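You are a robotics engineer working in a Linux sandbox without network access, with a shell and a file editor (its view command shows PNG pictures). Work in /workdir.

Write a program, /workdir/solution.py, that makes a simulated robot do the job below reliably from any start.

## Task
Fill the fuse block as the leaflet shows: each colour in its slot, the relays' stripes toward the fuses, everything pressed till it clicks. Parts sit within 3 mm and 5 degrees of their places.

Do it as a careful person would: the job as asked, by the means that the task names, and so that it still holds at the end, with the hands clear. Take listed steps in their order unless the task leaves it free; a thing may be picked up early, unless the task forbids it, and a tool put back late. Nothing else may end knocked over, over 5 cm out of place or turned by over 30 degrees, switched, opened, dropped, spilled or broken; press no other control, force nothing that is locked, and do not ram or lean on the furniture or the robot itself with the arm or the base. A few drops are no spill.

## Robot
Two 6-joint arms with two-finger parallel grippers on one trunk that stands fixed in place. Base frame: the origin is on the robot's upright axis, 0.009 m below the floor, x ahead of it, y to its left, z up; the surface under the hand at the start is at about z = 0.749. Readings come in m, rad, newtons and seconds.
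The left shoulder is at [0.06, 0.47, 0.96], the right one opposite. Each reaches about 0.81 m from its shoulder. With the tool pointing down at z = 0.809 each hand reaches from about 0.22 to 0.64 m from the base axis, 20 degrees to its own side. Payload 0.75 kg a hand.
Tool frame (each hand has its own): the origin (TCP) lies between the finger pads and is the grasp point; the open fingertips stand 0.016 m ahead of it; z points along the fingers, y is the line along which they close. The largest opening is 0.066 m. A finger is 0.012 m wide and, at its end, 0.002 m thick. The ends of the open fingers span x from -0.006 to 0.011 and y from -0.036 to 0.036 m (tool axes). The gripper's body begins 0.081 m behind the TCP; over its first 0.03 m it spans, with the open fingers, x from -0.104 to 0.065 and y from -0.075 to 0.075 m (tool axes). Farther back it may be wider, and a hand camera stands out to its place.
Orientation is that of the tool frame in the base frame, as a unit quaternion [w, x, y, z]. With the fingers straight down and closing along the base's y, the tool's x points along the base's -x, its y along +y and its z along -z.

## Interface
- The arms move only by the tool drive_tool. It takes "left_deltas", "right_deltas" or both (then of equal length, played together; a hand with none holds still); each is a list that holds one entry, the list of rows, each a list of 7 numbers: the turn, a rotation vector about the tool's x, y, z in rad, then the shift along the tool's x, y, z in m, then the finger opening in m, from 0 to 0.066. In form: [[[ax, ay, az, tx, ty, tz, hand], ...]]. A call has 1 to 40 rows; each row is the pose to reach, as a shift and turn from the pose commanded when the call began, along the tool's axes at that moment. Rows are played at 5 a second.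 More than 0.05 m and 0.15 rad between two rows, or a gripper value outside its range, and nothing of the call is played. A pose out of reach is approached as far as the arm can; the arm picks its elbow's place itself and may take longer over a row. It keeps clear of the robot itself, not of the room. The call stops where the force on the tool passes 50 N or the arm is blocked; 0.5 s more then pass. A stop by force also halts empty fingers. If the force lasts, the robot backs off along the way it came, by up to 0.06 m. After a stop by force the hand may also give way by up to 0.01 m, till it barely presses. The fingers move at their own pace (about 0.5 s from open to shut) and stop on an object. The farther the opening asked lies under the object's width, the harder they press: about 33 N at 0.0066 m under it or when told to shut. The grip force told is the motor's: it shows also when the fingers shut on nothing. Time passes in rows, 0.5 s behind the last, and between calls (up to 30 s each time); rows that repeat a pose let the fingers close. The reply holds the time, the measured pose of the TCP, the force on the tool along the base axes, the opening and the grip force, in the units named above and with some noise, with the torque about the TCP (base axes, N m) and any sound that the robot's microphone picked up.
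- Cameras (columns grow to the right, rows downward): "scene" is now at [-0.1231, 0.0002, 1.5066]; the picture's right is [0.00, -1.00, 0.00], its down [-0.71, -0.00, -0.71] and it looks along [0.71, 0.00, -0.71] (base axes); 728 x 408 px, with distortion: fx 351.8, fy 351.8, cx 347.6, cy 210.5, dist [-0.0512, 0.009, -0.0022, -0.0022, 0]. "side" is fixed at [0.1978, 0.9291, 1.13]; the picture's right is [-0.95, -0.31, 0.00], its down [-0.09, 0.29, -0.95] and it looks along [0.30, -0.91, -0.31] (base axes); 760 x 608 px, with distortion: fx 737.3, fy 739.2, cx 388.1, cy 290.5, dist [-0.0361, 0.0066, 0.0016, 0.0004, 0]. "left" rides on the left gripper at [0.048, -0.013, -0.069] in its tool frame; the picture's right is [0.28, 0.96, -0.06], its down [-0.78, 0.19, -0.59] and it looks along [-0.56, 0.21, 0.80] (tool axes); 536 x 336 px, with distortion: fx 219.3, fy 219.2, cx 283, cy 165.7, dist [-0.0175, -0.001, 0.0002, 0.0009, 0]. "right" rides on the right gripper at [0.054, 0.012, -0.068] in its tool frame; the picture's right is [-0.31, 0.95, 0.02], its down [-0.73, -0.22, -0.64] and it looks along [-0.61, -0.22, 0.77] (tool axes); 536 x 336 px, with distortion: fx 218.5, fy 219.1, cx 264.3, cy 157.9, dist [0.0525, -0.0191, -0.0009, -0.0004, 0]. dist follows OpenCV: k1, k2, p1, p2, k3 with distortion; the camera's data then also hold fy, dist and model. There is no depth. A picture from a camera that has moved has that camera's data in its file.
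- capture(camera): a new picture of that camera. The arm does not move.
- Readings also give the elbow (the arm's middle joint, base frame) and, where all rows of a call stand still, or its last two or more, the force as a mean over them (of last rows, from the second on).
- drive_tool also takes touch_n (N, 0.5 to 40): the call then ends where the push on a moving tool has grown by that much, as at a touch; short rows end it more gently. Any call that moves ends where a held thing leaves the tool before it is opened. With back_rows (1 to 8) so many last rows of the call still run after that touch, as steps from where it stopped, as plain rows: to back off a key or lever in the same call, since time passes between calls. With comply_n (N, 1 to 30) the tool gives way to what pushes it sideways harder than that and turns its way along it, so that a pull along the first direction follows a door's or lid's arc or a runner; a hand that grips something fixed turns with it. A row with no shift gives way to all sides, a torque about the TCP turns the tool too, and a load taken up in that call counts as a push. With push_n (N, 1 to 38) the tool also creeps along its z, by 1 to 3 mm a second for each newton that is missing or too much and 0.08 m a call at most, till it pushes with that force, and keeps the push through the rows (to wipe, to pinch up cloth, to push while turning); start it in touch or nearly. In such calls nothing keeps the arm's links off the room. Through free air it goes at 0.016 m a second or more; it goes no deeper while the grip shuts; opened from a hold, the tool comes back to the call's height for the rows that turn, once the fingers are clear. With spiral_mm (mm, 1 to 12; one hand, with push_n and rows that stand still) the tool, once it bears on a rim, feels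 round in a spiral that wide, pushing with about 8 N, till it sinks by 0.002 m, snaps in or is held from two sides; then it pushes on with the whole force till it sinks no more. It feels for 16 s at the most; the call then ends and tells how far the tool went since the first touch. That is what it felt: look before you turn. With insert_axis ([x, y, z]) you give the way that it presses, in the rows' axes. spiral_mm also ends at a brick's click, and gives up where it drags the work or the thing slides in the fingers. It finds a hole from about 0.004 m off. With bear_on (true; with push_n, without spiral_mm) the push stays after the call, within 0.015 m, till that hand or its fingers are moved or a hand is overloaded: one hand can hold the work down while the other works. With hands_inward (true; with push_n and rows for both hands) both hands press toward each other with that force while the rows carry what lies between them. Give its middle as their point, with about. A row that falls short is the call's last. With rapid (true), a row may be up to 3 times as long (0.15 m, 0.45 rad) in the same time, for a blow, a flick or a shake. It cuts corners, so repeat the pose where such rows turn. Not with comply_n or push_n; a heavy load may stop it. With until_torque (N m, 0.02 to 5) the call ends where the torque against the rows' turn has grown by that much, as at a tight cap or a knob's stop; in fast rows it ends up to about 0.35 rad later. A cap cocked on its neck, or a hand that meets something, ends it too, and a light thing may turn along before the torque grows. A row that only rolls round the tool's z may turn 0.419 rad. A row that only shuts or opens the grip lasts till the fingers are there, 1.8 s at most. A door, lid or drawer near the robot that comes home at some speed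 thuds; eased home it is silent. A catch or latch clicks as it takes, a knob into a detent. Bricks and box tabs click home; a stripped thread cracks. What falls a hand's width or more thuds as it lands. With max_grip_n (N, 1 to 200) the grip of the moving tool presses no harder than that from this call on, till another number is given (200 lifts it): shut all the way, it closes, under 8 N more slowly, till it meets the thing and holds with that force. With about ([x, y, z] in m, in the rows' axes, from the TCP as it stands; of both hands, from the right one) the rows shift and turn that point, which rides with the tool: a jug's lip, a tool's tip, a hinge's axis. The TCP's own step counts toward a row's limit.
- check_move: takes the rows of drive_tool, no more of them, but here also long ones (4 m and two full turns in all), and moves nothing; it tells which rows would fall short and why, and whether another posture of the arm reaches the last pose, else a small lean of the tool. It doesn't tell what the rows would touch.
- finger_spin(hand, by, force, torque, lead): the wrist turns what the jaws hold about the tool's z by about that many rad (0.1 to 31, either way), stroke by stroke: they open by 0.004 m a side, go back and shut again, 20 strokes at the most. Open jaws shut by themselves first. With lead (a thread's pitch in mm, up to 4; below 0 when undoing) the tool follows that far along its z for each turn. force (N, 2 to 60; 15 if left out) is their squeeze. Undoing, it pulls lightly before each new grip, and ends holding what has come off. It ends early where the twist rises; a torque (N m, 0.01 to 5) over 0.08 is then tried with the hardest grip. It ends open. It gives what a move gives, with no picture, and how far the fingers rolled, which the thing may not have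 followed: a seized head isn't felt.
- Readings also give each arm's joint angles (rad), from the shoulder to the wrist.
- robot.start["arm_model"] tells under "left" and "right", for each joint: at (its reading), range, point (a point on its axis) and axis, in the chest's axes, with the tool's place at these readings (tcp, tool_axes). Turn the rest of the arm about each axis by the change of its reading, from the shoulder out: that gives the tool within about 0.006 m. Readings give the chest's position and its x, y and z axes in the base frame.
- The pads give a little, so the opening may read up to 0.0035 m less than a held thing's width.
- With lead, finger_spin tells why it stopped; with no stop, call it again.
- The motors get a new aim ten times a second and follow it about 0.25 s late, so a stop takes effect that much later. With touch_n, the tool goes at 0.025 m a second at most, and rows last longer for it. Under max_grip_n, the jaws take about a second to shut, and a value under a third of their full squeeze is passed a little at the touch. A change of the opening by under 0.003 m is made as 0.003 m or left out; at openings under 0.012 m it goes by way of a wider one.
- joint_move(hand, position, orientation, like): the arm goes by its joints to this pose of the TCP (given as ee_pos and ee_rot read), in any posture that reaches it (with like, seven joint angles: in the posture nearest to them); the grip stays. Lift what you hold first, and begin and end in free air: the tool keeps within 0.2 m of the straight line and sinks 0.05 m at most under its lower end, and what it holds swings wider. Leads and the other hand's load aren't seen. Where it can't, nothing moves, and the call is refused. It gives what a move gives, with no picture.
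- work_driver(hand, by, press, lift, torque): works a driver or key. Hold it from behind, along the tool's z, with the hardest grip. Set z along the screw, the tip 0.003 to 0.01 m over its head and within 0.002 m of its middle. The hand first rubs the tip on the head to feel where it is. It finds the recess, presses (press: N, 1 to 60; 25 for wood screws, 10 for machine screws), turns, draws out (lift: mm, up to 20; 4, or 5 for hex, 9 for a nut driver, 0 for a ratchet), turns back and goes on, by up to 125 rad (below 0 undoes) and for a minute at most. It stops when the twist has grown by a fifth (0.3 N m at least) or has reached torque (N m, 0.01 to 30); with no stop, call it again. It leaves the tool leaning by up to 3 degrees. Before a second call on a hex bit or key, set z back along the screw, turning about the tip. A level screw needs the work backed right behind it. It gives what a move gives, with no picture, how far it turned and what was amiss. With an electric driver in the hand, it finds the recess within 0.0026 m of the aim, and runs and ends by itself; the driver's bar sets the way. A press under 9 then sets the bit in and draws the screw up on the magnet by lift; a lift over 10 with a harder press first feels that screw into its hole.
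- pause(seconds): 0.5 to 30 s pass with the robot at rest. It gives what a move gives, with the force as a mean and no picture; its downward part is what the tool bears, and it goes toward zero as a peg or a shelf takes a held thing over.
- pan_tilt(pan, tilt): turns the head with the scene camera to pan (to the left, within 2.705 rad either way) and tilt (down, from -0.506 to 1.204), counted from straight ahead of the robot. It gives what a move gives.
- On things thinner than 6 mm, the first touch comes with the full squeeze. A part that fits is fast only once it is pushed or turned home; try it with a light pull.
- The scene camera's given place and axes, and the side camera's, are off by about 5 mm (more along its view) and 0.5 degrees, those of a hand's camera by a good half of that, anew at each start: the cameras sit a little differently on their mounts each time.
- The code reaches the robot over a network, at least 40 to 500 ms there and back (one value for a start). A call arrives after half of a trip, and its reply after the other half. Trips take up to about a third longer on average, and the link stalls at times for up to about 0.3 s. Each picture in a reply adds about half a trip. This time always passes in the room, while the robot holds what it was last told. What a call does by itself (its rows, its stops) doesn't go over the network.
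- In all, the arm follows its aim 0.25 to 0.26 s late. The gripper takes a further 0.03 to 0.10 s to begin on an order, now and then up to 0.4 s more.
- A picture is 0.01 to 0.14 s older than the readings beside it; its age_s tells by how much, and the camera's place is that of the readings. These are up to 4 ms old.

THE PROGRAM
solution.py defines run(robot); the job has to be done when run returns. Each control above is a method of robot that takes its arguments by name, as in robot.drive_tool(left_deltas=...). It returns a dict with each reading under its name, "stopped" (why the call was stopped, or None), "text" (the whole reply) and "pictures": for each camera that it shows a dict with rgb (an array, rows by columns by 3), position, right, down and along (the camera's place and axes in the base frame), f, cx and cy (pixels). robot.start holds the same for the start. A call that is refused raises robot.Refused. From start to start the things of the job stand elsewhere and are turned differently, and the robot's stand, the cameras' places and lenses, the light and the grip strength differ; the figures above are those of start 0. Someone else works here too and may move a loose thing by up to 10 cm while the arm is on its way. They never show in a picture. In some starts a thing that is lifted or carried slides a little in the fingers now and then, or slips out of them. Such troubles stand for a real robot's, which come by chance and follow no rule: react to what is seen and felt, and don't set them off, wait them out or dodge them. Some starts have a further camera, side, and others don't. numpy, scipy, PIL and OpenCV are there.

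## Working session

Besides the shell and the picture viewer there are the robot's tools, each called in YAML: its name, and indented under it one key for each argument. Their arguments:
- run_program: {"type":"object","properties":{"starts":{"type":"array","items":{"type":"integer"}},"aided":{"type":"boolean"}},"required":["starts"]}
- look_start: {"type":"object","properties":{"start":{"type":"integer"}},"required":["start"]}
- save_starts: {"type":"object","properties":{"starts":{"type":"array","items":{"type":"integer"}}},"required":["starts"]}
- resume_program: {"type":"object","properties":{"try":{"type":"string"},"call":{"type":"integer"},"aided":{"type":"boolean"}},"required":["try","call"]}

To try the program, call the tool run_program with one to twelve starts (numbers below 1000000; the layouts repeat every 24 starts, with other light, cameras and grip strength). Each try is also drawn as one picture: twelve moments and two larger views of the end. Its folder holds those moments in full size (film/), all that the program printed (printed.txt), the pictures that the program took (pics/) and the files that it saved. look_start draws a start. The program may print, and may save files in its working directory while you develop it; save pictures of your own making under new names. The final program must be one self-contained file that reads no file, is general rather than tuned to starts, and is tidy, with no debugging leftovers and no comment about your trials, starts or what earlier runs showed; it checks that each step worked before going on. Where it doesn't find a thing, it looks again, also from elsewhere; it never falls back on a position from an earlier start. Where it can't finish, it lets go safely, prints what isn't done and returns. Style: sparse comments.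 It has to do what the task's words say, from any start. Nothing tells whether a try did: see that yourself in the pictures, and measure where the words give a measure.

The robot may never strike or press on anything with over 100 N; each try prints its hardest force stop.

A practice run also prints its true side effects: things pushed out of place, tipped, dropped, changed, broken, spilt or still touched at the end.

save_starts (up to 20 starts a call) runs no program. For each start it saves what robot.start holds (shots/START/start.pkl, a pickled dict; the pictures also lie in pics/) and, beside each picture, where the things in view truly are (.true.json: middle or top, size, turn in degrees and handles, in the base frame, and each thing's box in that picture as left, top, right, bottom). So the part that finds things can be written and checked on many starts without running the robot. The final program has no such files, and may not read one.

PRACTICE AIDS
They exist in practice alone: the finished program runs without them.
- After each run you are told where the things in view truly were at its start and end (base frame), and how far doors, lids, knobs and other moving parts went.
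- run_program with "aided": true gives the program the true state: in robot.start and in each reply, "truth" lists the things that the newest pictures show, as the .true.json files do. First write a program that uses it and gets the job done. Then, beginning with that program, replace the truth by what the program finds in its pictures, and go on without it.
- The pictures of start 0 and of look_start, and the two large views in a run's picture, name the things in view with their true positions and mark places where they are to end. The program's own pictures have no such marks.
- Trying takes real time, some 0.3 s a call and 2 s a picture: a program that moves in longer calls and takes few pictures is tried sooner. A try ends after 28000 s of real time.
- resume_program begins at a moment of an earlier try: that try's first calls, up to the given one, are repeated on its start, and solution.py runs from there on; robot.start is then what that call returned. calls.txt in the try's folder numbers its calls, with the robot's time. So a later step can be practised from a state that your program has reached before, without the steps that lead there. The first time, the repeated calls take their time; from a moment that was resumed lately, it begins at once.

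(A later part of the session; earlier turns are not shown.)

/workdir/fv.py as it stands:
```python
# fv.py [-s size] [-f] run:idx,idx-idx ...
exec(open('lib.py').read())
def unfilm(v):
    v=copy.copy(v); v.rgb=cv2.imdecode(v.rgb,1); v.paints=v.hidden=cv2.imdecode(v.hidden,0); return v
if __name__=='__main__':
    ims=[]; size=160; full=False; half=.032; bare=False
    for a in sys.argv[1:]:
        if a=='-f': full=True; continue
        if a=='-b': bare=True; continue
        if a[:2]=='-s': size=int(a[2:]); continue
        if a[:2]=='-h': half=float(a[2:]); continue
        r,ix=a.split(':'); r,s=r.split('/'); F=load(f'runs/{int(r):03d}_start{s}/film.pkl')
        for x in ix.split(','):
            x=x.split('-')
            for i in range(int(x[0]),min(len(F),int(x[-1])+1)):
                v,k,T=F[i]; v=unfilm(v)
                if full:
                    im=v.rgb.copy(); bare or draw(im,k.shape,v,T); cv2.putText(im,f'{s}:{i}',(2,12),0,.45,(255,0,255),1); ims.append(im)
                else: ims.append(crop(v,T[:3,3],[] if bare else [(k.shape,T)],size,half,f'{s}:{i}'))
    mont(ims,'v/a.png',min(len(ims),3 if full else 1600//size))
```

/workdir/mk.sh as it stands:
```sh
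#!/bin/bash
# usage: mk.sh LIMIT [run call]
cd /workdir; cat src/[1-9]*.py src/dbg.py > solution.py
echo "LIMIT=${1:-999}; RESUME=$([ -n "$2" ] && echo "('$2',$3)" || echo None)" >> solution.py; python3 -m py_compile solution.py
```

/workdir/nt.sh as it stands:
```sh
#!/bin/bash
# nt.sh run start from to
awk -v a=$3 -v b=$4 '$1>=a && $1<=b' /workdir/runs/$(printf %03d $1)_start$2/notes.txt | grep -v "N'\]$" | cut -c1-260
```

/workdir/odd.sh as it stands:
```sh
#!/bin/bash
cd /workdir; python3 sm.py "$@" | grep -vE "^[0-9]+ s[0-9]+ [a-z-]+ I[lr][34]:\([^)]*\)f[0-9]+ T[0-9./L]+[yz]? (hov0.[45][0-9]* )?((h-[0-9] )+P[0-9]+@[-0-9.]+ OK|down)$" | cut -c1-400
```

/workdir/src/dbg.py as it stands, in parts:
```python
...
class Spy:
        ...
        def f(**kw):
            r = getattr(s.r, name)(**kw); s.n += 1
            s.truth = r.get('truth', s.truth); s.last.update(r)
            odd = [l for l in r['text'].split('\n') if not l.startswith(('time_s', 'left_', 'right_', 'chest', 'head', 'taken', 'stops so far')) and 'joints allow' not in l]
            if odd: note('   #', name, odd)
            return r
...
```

```bash
cd /workdir && ./mk.sh 80 && mkdir -p old/v37 && cp src/*.py old/v37/; cat > rep.sh <<'E'
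#!/bin/bash
cd /workdir; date; for d in runs/$(printf %03d $1)_*; do echo $d snap $(grep -c snap $d/notes.txt) pop $(grep -c "pop" $d/notes.txt) thud $(grep -c thud $d/notes.txt) caught $(grep -c CAUGHT $d/notes.txt); done
./odd.sh $1 | sed -E 's/TWIST -?[0-9]+ /w/g; s/P[0-9]+@8[0-9.]+ //g' | grep -vE "^[0-9]+ s[0-9]+ [a-z-]+( I[lr][34]:\([^)]*\)f[0-9]+ T[0-9./L]+[yz]? (h-?[0-9] )+P[0-9]+@[-0-9.]+ (w[-0-9.]+ )*(P[0-9]+@[-0-9.]+ )?(h-[0-9]+ TAMP 0.[7-9][0-9]* f[0-9]+ TAMPED True \[[^]]*\] )?OK)?$"
E
chmod +x rep.sh
```

```text
(no output)
```

run_program:
  starts: [49,54,59,64,67,56]

```text
start 49: the program ran to its end; ended at 2310 s after 1390 calls; force stops 0; side effects: pdc fuse is still touched; picture: runs/037_start49/film.png
truly, at the start (base frame, m): fuse block middle [0.467, 0.027, 0.767], turned -108.0 degrees; cube relay middle [0.511, -0.395, 0.747], turned -164.0 degrees; cube relay middle [0.511, -0.243, 0.761], turned -80.0 degrees; cube relay middle [0.51, -0.188, 0.761], turned -92.0 degrees; cube relay middle [0.564, -0.387, 0.747], turned 154.0 degrees; cube relay middle [0.625, -0.215, 0.751], turned 26.0 degrees; flasher can middle [0.389, -0.256, 0.748], turned -34.0 degrees; blade fuse middle [0.585, 0.481, 0.737], turned -50.0 degrees; blade fuse middle [0.407, 0.294, 0.737], turned 160.0 degrees; blade fuse middle [0.676, 0.413, 0.737], turned -153.0 degrees; blade fuse middle [0.485, 0.403, 0.737], turned -22.0 degrees; blade fuse middle [0.59, 0.417, 0.737], turned 100.0 degrees; blade fuse middle [0.73, 0.351, 0.737], turned -156.0 degrees; blade fuse middle [0.533, 0.336, 0.76], turned -157.0 degrees; blade fuse middle [0.556, 0.293, 0.76], turned -91.0 degrees; blade fuse middle [0.512, 0.461, 0.737], turned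 58.0 degrees
truly, at the end (base frame, m): fuse block middle [0.467, 0.027, 0.767], turned -108.0 degrees; cube relay middle [0.499, -0.007, 0.791], turned -109.0 degrees; cube relay middle [0.485, -0.05, 0.791], turned -108.0 degrees; cube relay middle [0.512, 0.036, 0.791], turned -108.0 degrees; cube relay middle [0.54, 0.121, 0.791], turned -108.0 degrees; cube relay middle [0.526, 0.079, 0.791], turned -108.0 degrees; flasher can middle [0.471, -0.093, 0.794], turned -108.0 degrees; blade fuse middle [0.421, 0.019, 0.788], turned 72.0 degrees; blade fuse middle [0.483, 0.093, 0.788], turned 72.0 degrees; blade fuse middle [0.125, -0.005, 0.144], turned 127.0 degrees; blade fuse middle [0.463, 0.147, 0.788], turned 72.0 degrees; blade fuse middle [0.449, 0.104, 0.788], turned 72.0 degrees; blade fuse middle [0.427, -0.078, 0.788], turned 72.0 degrees; blade fuse middle [0.455, 0.008, 0.788], turned 72.0 degrees; blade fuse middle [0.441, -0.035, 0.788], turned -108.0 degrees; blade fuse middle [0.435, 0.062, 0.788], turned 72.0 degrees
A step failed: the part slipped out
cut short
steps 41

start 54: the program ran to its end; ended at 1594 s after 872 calls; force stops 0; side effects: none; picture: runs/037_start54/film.png
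truly, at the start (base frame, m): fuse block middle [0.539, -0.082, 0.773], turned -90.0 degrees; cube relay middle [0.417, -0.378, 0.761], turned 175.0 degrees; cube relay middle [0.518, -0.291, 0.767], turned -44.0 degrees; cube relay middle [0.509, -0.345, 0.767], turned 119.0 degrees; cube relay middle [0.414, -0.299, 0.757], turned 148.0 degrees; cube relay middle [0.379, -0.249, 0.753], turned 73.0 degrees; flasher can middle [0.622, -0.354, 0.754], turned -23.0 degrees; blade fuse middle [0.59, 0.299, 0.743], turned 64.0 degrees; blade fuse middle [0.561, 0.34, 0.743], turned 2.0 degrees; blade fuse middle [0.499, 0.166, 0.764], turned 94.0 degrees; blade fuse middle [0.694, 0.279, 0.743], turned -152.0 degrees; blade fuse middle [0.373, 0.311, 0.743], turned 89.0 degrees; blade fuse middle [0.56, 0.101, 0.749], turned 63.0 degrees; blade fuse middle [0.529, 0.197, 0.766], turned -94.0 degrees; blade fuse middle [0.573, 0.194, 0.766], turned -94.0 degrees; blade fuse middle [0.402, 0.137, 0.743], turned -15.0 degrees
truly, at the end (base frame, m): fuse block middle [0.538, -0.082, 0.773], turned -90.0 degrees; cube relay middle [0.578, 0.031, 0.797], turned -90.0 degrees; cube relay middle [0.577, -0.149, 0.797], turned -89.0 degrees; cube relay middle [0.578, -0.059, 0.797], turned -92.0 degrees; cube relay middle [0.578, -0.104, 0.797], turned -92.0 degrees; cube relay middle [0.578, -0.015, 0.797], turned -90.0 degrees; flasher can middle [0.577, -0.194, 0.8], turned 90.0 degrees; blade fuse middle [0.496, -0.104, 0.794], turned 90.0 degrees; blade fuse middle [0.532, -0.014, 0.794], turned 90.0 degrees; blade fuse middle [0.495, -0.149, 0.794], turned 90.0 degrees; blade fuse middle [0.497, 0.031, 0.794], turned 90.0 degrees; blade fuse middle [0.531, -0.149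, 0.794], turned 90.0 degrees; blade fuse middle [0.531, -0.194, 0.794], turned 90.0 degrees; blade fuse middle [0.496, -0.059, 0.794], turned -90.0 degrees; blade fuse middle [0.496, -0.014, 0.794], turned -90.0 degrees; blade fuse middle [0.532, -0.104, 0.794], turned 90.0 degrees
A step failed: the grip missed
A step failed: the fuse does not stand in its seat
18 of 18 parts are seated.
steps 27

start 59: the program ran to its end; ended at 2081 s after 1142 calls; force stops 0; side effects: none; picture: runs/037_start59/film.png
truly, at the start (base frame, m): fuse block middle [0.528, 0.052, 0.782], turned 130.0 degrees; cube relay middle [0.458, -0.16, 0.762], turned -80.0 degrees; cube relay middle [0.58, -0.153, 0.776], turned -79.0 degrees; cube relay middle [0.591, -0.206, 0.776], turned -94.0 degrees; cube relay middle [0.654, -0.315, 0.762], turned 13.0 degrees; cube relay middle [0.73, -0.297, 0.762], turned -132.0 degrees; flasher can middle [0.601, -0.26, 0.779], turned 101.0 degrees; blade fuse middle [0.451, 0.438, 0.752], turned -36.0 degrees; blade fuse middle [0.71, 0.389, 0.752], turned -103.0 degrees; blade fuse middle [0.521, 0.497, 0.752], turned -76.0 degrees; blade fuse middle [0.662, 0.455, 0.752], turned -25.0 degrees; blade fuse middle [0.258, 0.296, 0.752], turned -130.0 degrees; blade fuse middle [0.572, 0.252, 0.755], turned -8.0 degrees; blade fuse middle [0.485, 0.327, 0.775], turned -73.0 degrees; blade fuse middle [0.527, 0.339, 0.775], turned -73.0 degrees; blade fuse middle [0.385, 0.265, 0.752], turned 68.0 degrees
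truly, at the end (base frame, m): fuse block middle [0.528, 0.052, 0.782], turned 130.0 degrees; cube relay middle [0.512, 0.009, 0.805], turned 129.0 degrees; cube relay middle [0.454, 0.078, 0.805], turned 131.0 degrees; cube relay middle [0.569, -0.061, 0.806], turned 129.0 degrees; cube relay middle [0.483, 0.043, 0.805], turned 128.0 degrees; cube relay middle [0.54, -0.026, 0.805], turned 130.0 degrees; flasher can middle [0.426, 0.113, 0.808], turned 132.0 degrees; blade fuse middle [0.604, -0.031, 0.803], turned 130.0 degrees; blade fuse middle [0.461, 0.142, 0.803], turned -50.0 degrees; blade fuse middle [0.517, 0.131, 0.803], turned 130.0 degrees; blade fuse middle [0.575, 0.061, 0.803], turned 130.0 degrees; blade fuse middle [0.49, 0.108, 0.803], turned -50.0 degrees; blade fuse middle [0.576, 0.003, 0.803], turned 130.0 degrees; blade fuse middle [0.518, 0.073, 0.803], turned -50.0 degrees; blade fuse middle [0.603, 0.027, 0.803], turned -50.0 degrees; blade fuse middle [0.632, -0.008, 0.803], turned 130.0 degrees
18 of 18 parts are seated.
steps 39

start 64: the program ran to its end; ended at 1398 s after 814 calls; force stops 0; side effects: none; picture: runs/037_start64/film.png
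truly, at the start (base frame, m): fuse block middle [0.507, 0.086, 0.779], turned -64.0 degrees; cube relay middle [0.598, -0.325, 0.759], turned -11.0 degrees; cube relay middle [0.434, 0.399, 0.773], turned 150.0 degrees; cube relay middle [0.458, 0.35, 0.773], turned -13.0 degrees; cube relay middle [0.532, -0.327, 0.759], turned 56.0 degrees; cube relay middle [0.448, -0.22, 0.759], turned 76.0 degrees; flasher can middle [0.395, -0.076, 0.76], turned -40.0 degrees; blade fuse middle [0.335, 0.124, 0.749], turned -121.0 degrees; blade fuse middle [0.544, 0.503, 0.749], turned -91.0 degrees; blade fuse middle [0.271, 0.178, 0.749], turned -125.0 degrees; blade fuse middle [0.539, 0.443, 0.749], turned -93.0 degrees; blade fuse middle [0.308, 0.488, 0.749], turned 56.0 degrees; blade fuse middle [0.604, 0.233, 0.749], turned 104.0 degrees; blade fuse middle [0.574, -0.183, 0.772], turned -81.0 degrees; blade fuse middle [0.617, -0.176, 0.772], turned -81.0 degrees; blade fuse middle [0.456, 0.495, 0.749], turned 85.0 degrees
truly, at the end (base frame, m): fuse block middle [0.505, 0.086, 0.779], turned -65.0 degrees; cube relay middle [0.531, 0.123, 0.802], turned -65.0 degrees; cube relay middle [0.57, 0.042, 0.802], turned -65.0 degrees; cube relay middle [0.55, 0.083, 0.802], turned -64.0 degrees; cube relay middle [0.493, 0.205, 0.802], turned -65.0 degrees; cube relay middle [0.512, 0.164, 0.802], turned -65.0 degrees; flasher can middle [0.589, 0.001, 0.805], turned 113.0 degrees; blade fuse middle [0.451, 0.185, 0.8], turned 115.0 degrees; blade fuse middle [0.47, 0.144, 0.8], turned 115.0 degrees; blade fuse middle [0.49, 0.104, 0.8], turned 115.0 degrees; blade fuse middle [0.419, 0.17, 0.8], turned 115.0 degrees; blade fuse middle [0.438, 0.129, 0.8],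 turned 115.0 degrees; blade fuse middle [0.547, -0.019, 0.8], turned 115.0 degrees; blade fuse middle [0.509, 0.063, 0.8], turned -65.0 degrees; blade fuse middle [0.528, 0.022, 0.8], turned -65.0 degrees; blade fuse middle [0.457, 0.088, 0.8], turned 115.0 degrees
18 of 18 parts are seated.
steps 26

start 67: the program ran to its end; ended at 1857 s after 884 calls; force stops 0; side effects: none; picture: runs/037_start67/film.png
truly, at the start (base frame, m): fuse block middle [0.501, 0.125, 0.765], turned -93.0 degrees; cube relay middle [0.465, -0.274, 0.745], turned -113.0 degrees; cube relay middle [0.52, 0.413, 0.76], turned 77.0 degrees; cube relay middle [0.508, 0.36, 0.76], turned -58.0 degrees; cube relay middle [0.582, 0.348, 0.753], turned 159.0 degrees; cube relay middle [0.375, -0.22, 0.745], turned 174.0 degrees; flasher can middle [0.615, -0.208, 0.746], turned 73.0 degrees; blade fuse middle [0.441, -0.145, 0.75], turned 89.0 degrees; blade fuse middle [0.546, 0.293, 0.736], turned -169.0 degrees; blade fuse middle [0.702, 0.365, 0.736], turned -171.0 degrees; blade fuse middle [0.598, 0.52, 0.736], turned 0.0 degrees; blade fuse middle [0.676, 0.452, 0.736], turned 31.0 degrees; blade fuse middle [0.321, 0.23, 0.736], turned -67.0 degrees; blade fuse middle [0.462, -0.129, 0.758], turned -91.0 degrees; blade fuse middle [0.505, -0.13, 0.758], turned 89.0 degrees; blade fuse middle [0.407, 0.561, 0.736], turned -52.0 degrees
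truly, at the end (base frame, m): fuse block middle [0.501, 0.125, 0.765], turned -93.0 degrees; cube relay middle [0.542, 0.146, 0.789], turned -93.0 degrees; cube relay middle [0.538, 0.056, 0.789], turned -93.0 degrees; cube relay middle [0.54, 0.101, 0.789], turned -92.0 degrees; cube relay middle [0.546, 0.235, 0.789], turned -93.0 degrees; cube relay middle [0.544, 0.191, 0.789], turned -93.0 degrees; flasher can middle [0.536, 0.011, 0.792], turned -95.0 degrees; blade fuse middle [0.5, 0.238, 0.787], turned 87.0 degrees; blade fuse middle [0.49, 0.013, 0.787], turned 87.0 degrees; blade fuse middle [0.496, 0.148, 0.787], turned 87.0 degrees; blade fuse middle [0.494, 0.103, 0.787], turned 87.0 degrees; blade fuse middle [0.462, 0.195, 0.786], turned 87.0 degrees; blade fuse middle [0.498, 0.193, 0.787], turned 87.0 degrees; blade fuse middle [0.46, 0.15, 0.786], turned -93.0 degrees; blade fuse middle [0.492, 0.057, 0.786], turned 87.0 degrees; blade fuse middle [0.464, 0.24, 0.787], turned 87.0 degrees
18 of 18 parts are seated.
steps 32

start 56: the program ran to its end; ended at 1844 s after 919 calls; force stops 0; side effects: none; picture: runs/037_start56/film.png
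truly, at the start (base frame, m): fuse block middle [0.556, 0.015, 0.772], turned -83.0 degrees; cube relay middle [0.419, -0.143, 0.752], turned 1.0 degrees; cube relay middle [0.56, -0.231, 0.767], turned -78.0 degrees; cube relay middle [0.574, -0.285, 0.767], turned -77.0 degrees; cube relay middle [0.685, -0.234, 0.752], turned 50.0 degrees; cube relay middle [0.75, -0.355, 0.752], turned 1.0 degrees; flasher can middle [0.5, -0.342, 0.761], turned 0.0 degrees; blade fuse middle [0.315, 0.337, 0.743], turned 122.0 degrees; blade fuse middle [0.35, 0.0, 0.743], turned -160.0 degrees; blade fuse middle [0.46, 0.394, 0.743], turned 155.0 degrees; blade fuse middle [0.422, 0.041, 0.743], turned 115.0 degrees; blade fuse middle [0.648, 0.383, 0.743], turned 136.0 degrees; blade fuse middle [0.595, 0.209, 0.751], turned -99.0 degrees; blade fuse middle [0.466, 0.259, 0.765], turned -77.0 degrees; blade fuse middle [0.509, 0.268, 0.765], turned -77.0 degrees; blade fuse middle [0.354, 0.144, 0.743], turned -64.0 degrees
truly, at the end (base frame, m): fuse block middle [0.556, 0.015, 0.772], turned -83.0 degrees; cube relay middle [0.593, 0.042, 0.797], turned -83.0 degrees; cube relay middle [0.604, -0.047, 0.796], turned -83.0 degrees; cube relay middle [0.598, -0.003, 0.797], turned -83.0 degrees; cube relay middle [0.583, 0.131, 0.796], turned -83.0 degrees; cube relay middle [0.588, 0.087, 0.796], turned -84.0 degrees; flasher can middle [0.609, -0.092, 0.799], turned -81.0 degrees; blade fuse middle [0.537, 0.126, 0.794], turned 97.0 degrees; blade fuse middle [0.542, 0.081, 0.793], turned 97.0 degrees; blade fuse middle [0.548, 0.037, 0.793], turned 97.0 degrees; blade fuse middle [0.501, 0.122, 0.794], turned 97.0 degrees; blade fuse middle [0.558, -0.053, 0.794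], turned 97.0 degrees; blade fuse middle [0.564, -0.098, 0.793], turned 97.0 degrees; blade fuse middle [0.553, -0.008, 0.794], turned -83.0 degrees; blade fuse middle [0.506, 0.077, 0.793], turned -83.0 degrees; blade fuse middle [0.512, 0.033, 0.794], turned 97.0 degrees
A step failed: the relay does not stand in its seat
18 of 18 parts are seated.
steps 27
```

```bash
cd /workdir && ./rep.sh 37
```

```text
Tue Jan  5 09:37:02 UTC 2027
runs/037_start49 snap 17 pop 0 thud 1 caught 0
runs/037_start54 snap 18 pop 0 thud 0 caught 0
runs/037_start56 snap 18 pop 0 thud 0 caught 0
runs/037_start59 snap 18 pop 0 thud 0 caught 0
runs/037_start64 snap 18 pop 0 thud 0 caught 0
runs/037_start67 snap 18 pop 0 thud 0 caught 0
## runs/037_start49 1390 2309.3 ==== seat 16 fuse orange cpu 491 wall 3067 rss 745
343 s9 yel-fuse Il3:(0.53,0.34,t0,w0.85)f57 T0.6/28/28y h0 h-1 h-1 P27@7.5 w7.3 w7.1 h-6 FAILED h1 h0 h-0 h-0 FAILED h1 h0 h-0 h-1 FAILED h-0 h-1 h-1 h-2 P27@6.2 w6.3 w5.9 P33@1.6 OK
642 s16 ora-fuse Il5:(0.67,0.42,t90,w0.38)f118 stock stock
666 s16 ora-fuse Il4:(0.73,0.37,t90,w0.90)f123 T10.1/47/90z # drive_tool ['heard: thud, thud', 'stopped in row 21 (left hand): the held thing left the tool; the commanded pose is now the mea TROUBLE the part slipped out
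684 s16 ora-fuse Il3:orange-fuse(0.35,0.05,t93,w0.90)>Nonef129 stock stock
705 s16 ora-fuse stock
755 s16 ora-fuse Ir3:orange-fuse(0.22,-0.58,t79,w0.57)>Nonef132 stock
761 s16 ora-fuse stock
811 s16 ora-fuse stock
959 s12 yel-fuse Il3:(0.27,-0.00,t90,w0.89)f159 T1.6/40/50 h-0 h-2 h-2 w8.0 w7.3 h-5 FAILED h-1 h-2 P27@5.8 w5.6 w5.4 P33@1.4 OK
1041 s16 ora-fuse stock
1091 s16 ora-fuse stock
1138 s16 ora-fuse tight way -15.9 # drive_tool ["left hand out of reach, approached as far as the arm can: row 4 (row 4: the arm would meet the robot's body; short  Il5:(0.21,0.62,t9,w-0.06)f176 stock stock
1161 s16 ora-fuse stock
1221 s16 ora-fuse inf Ir5:orange-fuse(0.83,-0.56,t90,w0.53)>Nonef187 stock
1231 s16 ora-fuse stock
1281 s16 ora-fuse stock
1330 s16 ora-fuse tight way -7.0 stock
## runs/037_start54 857 1562.2 ==== seat 0 relay black cpu 259 wall 1948 rss 745
261 s3 bla-relay Ir3:(0.42,-0.30,t89,w0.90)f40 T0.6/47/47 TROUBLE the grip missed
275 s3 bla-relay Ir3:(0.42,-0.30,t90,w0.88)f44 T0.6/52/38 held0.49f48 h0 h-1 h-2 P27@6.7 w6.5 w2.5 OK
407 s8 ora-fuse Il3:(0.53,0.15,t0,w0.91)f72 T9.8/34/34y h-3 P27@9.4 w9.2 w6.3 P33@6.3 h-6 TAMP 0.52 f80 TAMPED False [ 4.2 -0.6 7.4] TAMP 0.39 f81 TROUBLE the fuse does not stand in its seat
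## runs/037_start56 904 1810.2 ==== seat 0 relay black cpu 298 wall 2202 rss 745
82 s5 whi-can Ir3:(0.50,-0.35,t90,w0.96)f0 T0.4/45/47 h-3 h-3 w0.8 P20@-1.0 OK
204 s2 bla-relay Il3:(0.27,-0.02,t90,w0.91)f28 T2.8/36/54 h-2 h-3 P38@-10.4 held0.24f35 h-22 FAILED h-4 P38@3.2 h-8 TAMP 0.76 f39 TAMPED False [ 2.7 -2.8 11. ] TAMP 0.45 f40 TROUBLE the relay does not stand in its seat
268 s2 bla-relay Il4:(0.59,0.04,t0,w0.81)f41 T4.6/54/54 h-2 h-2 P38@-9.4 h-21 FAILED held0.4f50 h1 h1 h1 h1 FAILED h-2 h-3 P38@3.9 h-7 TAMP 0.78 f55 TAMPED True [-1.5 -2. 0.1] OK
## runs/037_start59 1127 2055.7 ==== seat 0 relay black cpu 440 wall 2512 rss 744
100 s5 whi-can Ir3:(0.27,0.00,t90,w0.77)f5 T0.7/33/60 b0 h-4 w-0.3 P20@-1.4 OK
204 s0 bla-relay Ir3:(0.59,-0.21,t1,w0.93)f29 T6.9/10/20/L17 held0.38f33 TROUBLE out of reach down
263 s2 bla-relay Il3:(0.46,-0.16,t90,w0.98)f42 T4.9/59/34/L5 h0 h-2 P38@2.4 h-10 TAMP 0.53 f50 TAMPED False [0.1 0.1 4.2] TAMP 0.54 f51 TAMPED True [ 3.8 -1.8 2.4] OK
774 s10 red-fuse tight way -7.5 Il3:(0.25,0.30,t90,w0.91)f154 T14.9/10/90z down
## runs/037_start64 800 1374.3 ==== seat 0 relay black cpu 273 wall 1774 rss 744
105 s5 whi-can Il3:(0.27,0.00,t90,w0.81)f5 T0.7/45/47 h-1 h-3 w1.5 P20@-0.2 OK
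## runs/037_start67 871 1833.6 ==== seat 0 relay black cpu 417 wall 2198 rss 745
298 s0 bla-relay Il3:black-relay(0.57,0.35,t90,w0.88)>Nonef50 stock
725 s12 yel-fuse Il5:yellow-fuse(0.42,0.12,t180,w0.57)>orange-fuse(0.44,0.12,t90,w0.48)f155 stock
735 s12 yel-fuse Ir3:yellow-fuse(0.65,-0.11,t92,w0.51)>Nonef160 stock
742 s12 yel-fuse stock
790 s12 yel-fuse Il5:yellow-fuse(0.42,0.22,t32,w0.75)>orange-fuse(0.43,0.23,t90,w0.40)f163 stock stock
```

```bash
cd /workdir && ./nt.sh 37 49 642 705 | cut -c1-300; python3 fv.py -s260 -h.04 37/49:118-128; grep -h "left the tool" runs/0[23]*/notes.txt | cut -c1-150; python3 sm.py 25 30 33 37 | grep -E "[0-9]z " | grep -c . ;  python3 sm.py 25 30 33 37 | grep -E "[0-9]z " | cut -c1-150
```

```text
642 1149.5     withdraw [-0.1  0.  -0.7] [3.0, -6.4, -5.4] -0.4
642 1149.5 SEATED 15
642 1149.5 ==== seat 16 fuse orange cpu 260 wall 1565 rss 745
642 1149.5  plan 1.8 0 orange-fuse(0.67,0.42,t90,w0.87)
652 1167.7  inspect left 5 orange-fuse(0.67,0.42,t90,w0.87) -> orange-fuse(0.67,0.42,t90,w0.38) [-0.8 -0.6 -0.1] 0.18 35 f118 f119 f120 f121 f122
652 1167.7 stock
666 1185.0 tray 6423.0 [0.86 0.68] [ 6.3  1.  -0.2]
666 1185.0 tray 6390.24951171875 [0.69 0.82] [ 6.3  0.2 -0.2]
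666 1185.0 stock red-fuse(0.59,0.42,t90,w0.90) orange-fuse(0.73,0.37,t90,w0.80)
666 1185.0 ==== seat 16 fuse orange cpu 275 wall 1607 rss 745
666 1185.0  plan 9.8 0 orange-fuse(0.73,0.37,t90,w0.80)
674 1205.7  inspect left 4 orange-fuse(0.73,0.37,t90,w0.80) -> orange-fuse(0.73,0.37,t90,w0.90) [-0.4 -0.1 -0.3] 0.32 37 f123 f124 f125 f126
674 1205.7  take 10.1 tilt 47 90 lean 0  [ 5.   4.  -6.4] 34.3 47.3
676 1210.8   hover 0.87 [0.4 0.9 0.5] f127
677 1212.2     settle [0.9 0.1 0.2]
678 1214.0     settle [ 0.1  0.  -2. ]
679 1215.0     settle [-1.5  0.8 -2.8]
680 1216.0   shut -1.5 [ 3.4  1.3  1.5 -6.6 10.5  8.8]
682 1218.0   held 0.77 [-0.5 -0.1 -0.1] [ 0.   0.  -0.1] f128
683 1223.5    # drive_tool ['heard: thud, thud', 'stopped in row 21 (left hand): the held thing left the tool; the commanded pose is now the measured one']
684 1224.3 TROUBLE the part slipped out 
684 1224.3 ==== seat 16 fuse orange cpu 279 wall 1641 rss 745
684 1224.3  plan 7.9 0 orange-fuse(0.35,0.05,t93,w0.90)
691 1235.0  inspect left 3 orange-fuse(0.35,0.05,t93,w0.90) -> None None None None f129 f130 f131
691 1235.0 stock
705 1251.6 tray 6417.46875 [0.91 0.76] [5.3 3.9 1. ]
705 1251.6 tray 6413.75 [0.58 0.77] [5.6 0.5 0.7]
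705 1251.6 stock
705 1251.6 ==== seat 16 fuse orange cpu 292 wall 1683 rss 745
108 198.6    # drive_tool ['stopped in row 4 (right hand): the held thing left the tool; the commanded pose is now the measured one']
213 480.7    # drive_tool ['stopped in row 6 (left hand): the held thing left the tool; the commanded pose is now the measured one']
629 1146.0    # drive_tool ['stopped in row 7 (left hand): the held thing left the tool; the commanded pose is now the measured one']
683 1223.5    # drive_tool ['heard: thud, thud', 'stopped in row 21 (left hand): the held thing left the tool; the commanded pose is now the measured 
62
883 s10 red-fuse Il3:(0.26,0.30,t90,w0.90)f183 T12.7/10/90z down
197 s2 bla-relay Ir3:(0.58,-0.33,t90,w0.93)f26 T8.0/41/90z down
238 s2 bla-relay Ir3:(0.52,-0.33,t90,w0.94)f34 T9.2/38/90z down
286 s1 whi-relay Ir3:(0.44,-0.23,t90,w0.92)f46 T8.8/43/90z hov0.47 down
82 s5 whi-can Ir3:(0.70,-0.19,t90,w0.95)f0 T10.4/36/70z down
541 s16 ora-fuse Il3:(0.21,0.30,t90,w0.91)f106 T9.2/50/90z down
701 s13 red-fuse tight way -11.5 Il3:(0.26,0.37,t90,w0.91)f141 T9.1/10/90z down
208 s2 bla-relay Ir3:(0.47,-0.26,t90,w0.94)f29 T7.9/41/90z down
648 s16 ora-fuse Il5:(0.70,0.38,t90,w0.86)f120 T12.5/24/73z down
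789 s13 red-fuse Il3:(0.68,0.45,t90,w0.85)f157 T9.2/10/90z down
111 s4 whi-relay Ir3:(0.64,-0.19,t91,w0.92)f7 T11.5/43/90z down
251 s2 bla-relay Ir3:(0.27,-0.00,t90,w0.91)f41 T12.5/38/90z down
171 s2 bla-relay Ir3:(0.41,-0.14,t90,w0.91)f21 T9.5/52/90z down
221 s1 whi-relay Ir3:(0.74,-0.36,t90,w0.88)f33 T17.5/48/55z down
239 s1 whi-relay Ir4:(0.27,-0.02,t90,w0.86)f37 T9.2/49/90z down
671 s16 ora-fuse Il3:(0.57,0.10,t90,w0.92)f140 T14.6/7/90/L7z TROUBLE the grip missed
243 s1 whi-relay Ir3:(0.70,-0.29,t90,w0.84)f38 T8.1/39/90z down
197 s2 bla-relay Ir3:(0.40,-0.22,t90,w0.93)f26 T7.9/38/90z down
272 s1 whi-relay Ir3:(0.27,0.00,t90,w0.91)f43 T9.2/44/90z down
320 s0 bla-relay Ir3:(0.65,-0.37,t90,w0.93)f55 T7.8/38/90z down
191 s0 bla-relay Ir3:(0.27,0.00,t90,w0.87)f22 T14.0/38/90z down
347 s7 gre-fuse Il3:(0.49,0.09,t91,w0.88)f57 T11.3/1/90z down
594 s11 gre-fuse Il3:(0.69,0.35,t90,w0.83)f114 T12.2/24/106z down
767 s15 blu-fuse Il3:(0.71,0.22,t90,w0.87)f151 T11.3/36/90/L2z down
145 s3 bla-relay Ir3:(0.36,-0.19,t90,w0.97)f14 T8.0/38/90z down
249 s1 whi-relay Ir3:(0.37,-0.09,t90,w0.92)f38 T8.0/49/90z down
326 s0 bla-relay Ir3:(0.27,0.00,t90,w0.85)f55 T9.7/54/90z down
525 s7 gre-fuse Il3:(0.70,0.41,t90,w0.88)f100 T10.3/20/90z down
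313 s0 bla-relay Ir3:(0.27,0.00,t90,w0.89)f54 T12.8/56/90z down
702 s12 yel-fuse Il3:(0.68,0.38,t90,w0.87)f146 T9.5/20/90z down
467 s11 gre-fuse Il3:(0.71,0.26,t90,w0.90)f88 T15.4/27/75/L3z down
313 s0 bla-relay Ir3:(0.58,-0.41,t90,w0.97)f48 T7.8/38/90z down
571 s11 gre-fuse Ir3:(0.41,-0.01,t90,w0.90)f105 T9.2/0/90z down
723 s16 ora-fuse Il3:(0.44,0.16,t90,w0.88)f138 T9.1/0/90z TROUBLE the grip missed
738 s16 ora-fuse Il3:(0.43,0.15,t90,w0.89)f142 T10.0/0/90z down
791 s12 yel-fuse Il3:(0.59,0.16,t90,w0.94)f154 T9.4/20/90z down
222 s1 whi-relay Ir3:(0.30,-0.22,t90,w0.94)f33 T8.1/44/90z tight way -13.5 # drive_tool ["right hand out of reach, approached as far as the arm can: r
196 s2 bla-relay Ir3:(0.44,-0.26,t90,w0.92)f22 T8.1/47/90z down
294 s1 whi-relay Ir3:(0.64,-0.29,t90,w0.88)f43 T9.3/43/90z hov0.53 down
347 s0 bla-relay Ir3:(0.52,-0.35,t90,w0.97)f55 T8.9/40/90z down
737 s16 ora-fuse Il3:(0.68,0.21,t85,w0.83)f142 T9.7/31/90z down
305 s1 whi-relay Ir3:(0.27,-0.00,t90,w0.90)f47 T9.1/47/90z down
358 s0 bla-relay Ir3:(0.66,-0.29,t94,w0.87)f59 T18.5/20/90z down
205 s3 bla-relay Ir3:(0.70,-0.42,t90,w0.84)f28 T8.2/20/90z down
410 s9 yel-fuse Il3:(0.61,0.04,t90,w0.92)f70 T19.6/37/107/L7z down
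288 s0 bla-relay Ir3:(0.57,-0.39,t90,w0.95)f45 T10.5/37/90/L6z down
555 s11 gre-fuse Il3:(0.73,0.36,t90,w0.87)f99 T9.8/44/90z down
666 s16 ora-fuse Il4:(0.73,0.37,t90,w0.90)f123 T10.1/47/90z # drive_tool ['heard: thud, thud', 'stopped in row 21 (left hand): the held thing left the
174 s0 bla-relay Ir3:(0.43,-0.38,t90,w0.88)f21 T8.1/38/90z down
567 s11 gre-fuse Il3:(0.57,0.10,t96,w0.78)f108 T12.2/28/106z down
722 s15 blu-fuse Il3:(0.60,0.30,t90,w0.87)f140 T9.0/0/90z down
185 s2 bla-relay Ir3:(0.41,-0.14,t89,w0.91)f23 T10.2/52/90z down
347 s1 whi-relay Ir3:(0.74,-0.36,t90,w0.89)f56 T17.6/52/52z down
368 s1 whi-relay Ir3:(0.27,-0.02,t90,w0.90)f60 T9.1/49/90z down
774 s10 red-fuse tight way -7.5 Il3:(0.25,0.30,t90,w0.91)f154 T14.9/10/90z down
199 s2 bla-relay Ir3:(0.58,-0.33,t90,w0.95)f26 T8.0/41/90z down
252 s1 whi-relay Ir3:(0.43,-0.23,t90,w0.90)f38 T10.3/43/90z hov0.53 down
306 s0 bla-relay Ir3:(0.52,-0.33,t90,w0.94)f50 T8.2/38/90z down
476 s8 ora-fuse Il3:(0.25,0.18,t90,w0.89)f88 T9.4/20/90z down
194 s2 bla-relay Ir3:(0.47,-0.26,t90,w0.89)f26 T8.0/38/90z down
444 s8 ora-fuse Il3:(0.70,0.38,t90,w0.92)f87 T12.2/24/73z down
675 s13 red-fuse Il3:(0.67,0.45,t90,w0.88)f143 T9.2/10/90z down
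```

View /workdir/v/a.png

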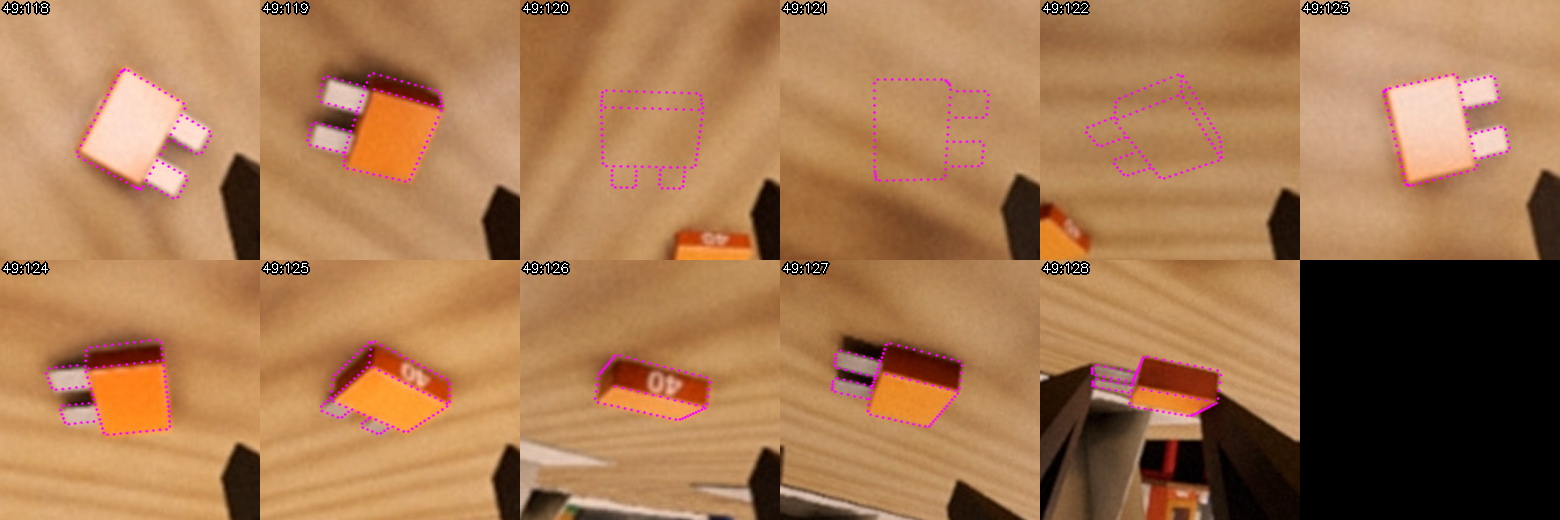

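View /workdir/runs/037_start49/film.png

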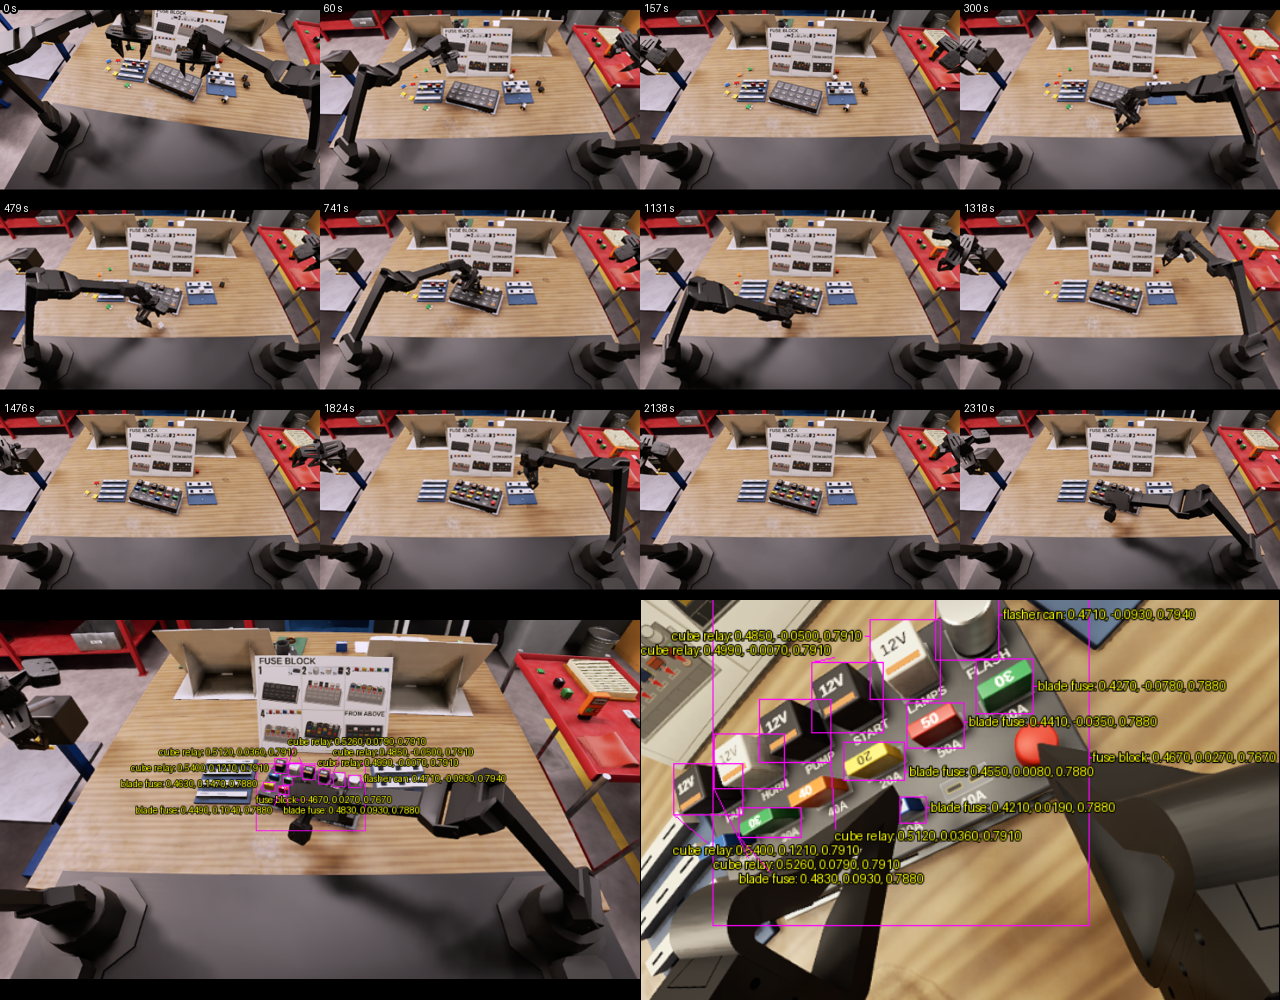

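```bash
cd /workdir && ls && wc -l src/*.py solution.py && cat mk.sh
```

```text
__pycache__
cache
e1.py
e2.py
e3.py
e4.py
e5.py
e6.py
e7.py
e8.py
ed.py
fv.py
lib.py
lib0.py
mk.sh
mont.py
nt.sh
o1.txt
obs.pkl
obs2.pkl
odd.sh
old
pics
rep.sh
runs
shots
sm.py
solution.py
src
st.py
start0
state0.py
t1.py
t10.py
t11.py
t12.py
t13.py
t14.py
t15.py
t16.py
t17.py
t18.py
t19.py
t2.py
t20.py
t21.py
t22.py
t23.py
t24.py
t25.py
t26.py
t27.py
t28.py
t29.py
t3.py
t30.py
t31.py
t32.py
t33.py
t34.py
t35.py
t36.py
t37.py
t38.py
t39.py
t4.py
t40.py
t41.py
t42.py
t43.py
t44.py
t45.py
t46.py
t47.py
t48.py
t49.py
t5.py
t50.py
t51.py
t52.py
t53.py
t54.py
t55.py
t56.py
t57.py
t58.py
t59.py
t6.py
t60.py
t61.py
t62.py
t63.py
t64.py
t7.py
t8.py
t9.py
tv.py
v
x1.py
x2.py
xh.py
   214 src/10_geometry.py
   156 src/15_shapes.py
   290 src/20_arm.py
   124 src/30_block.py
   309 src/40_rig.py
    28 src/50_trays.py
   275 src/55_parts.py
    49 src/58_leaflet.py
   197 src/60_plan.py
   255 src/70_hold.py
   335 src/80_job.py
    77 src/dbg.py
  2310 solution.py
  4619 total
#!/bin/bash
# usage: mk.sh LIMIT [run call]
cd /workdir; cat src/[1-9]*.py src/dbg.py > solution.py
echo "LIMIT=${1:-999}; RESUME=$([ -n "$2" ] && echo "('$2',$3)" || echo None)" >> solution.py; python3 -m py_compile solution.py
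```

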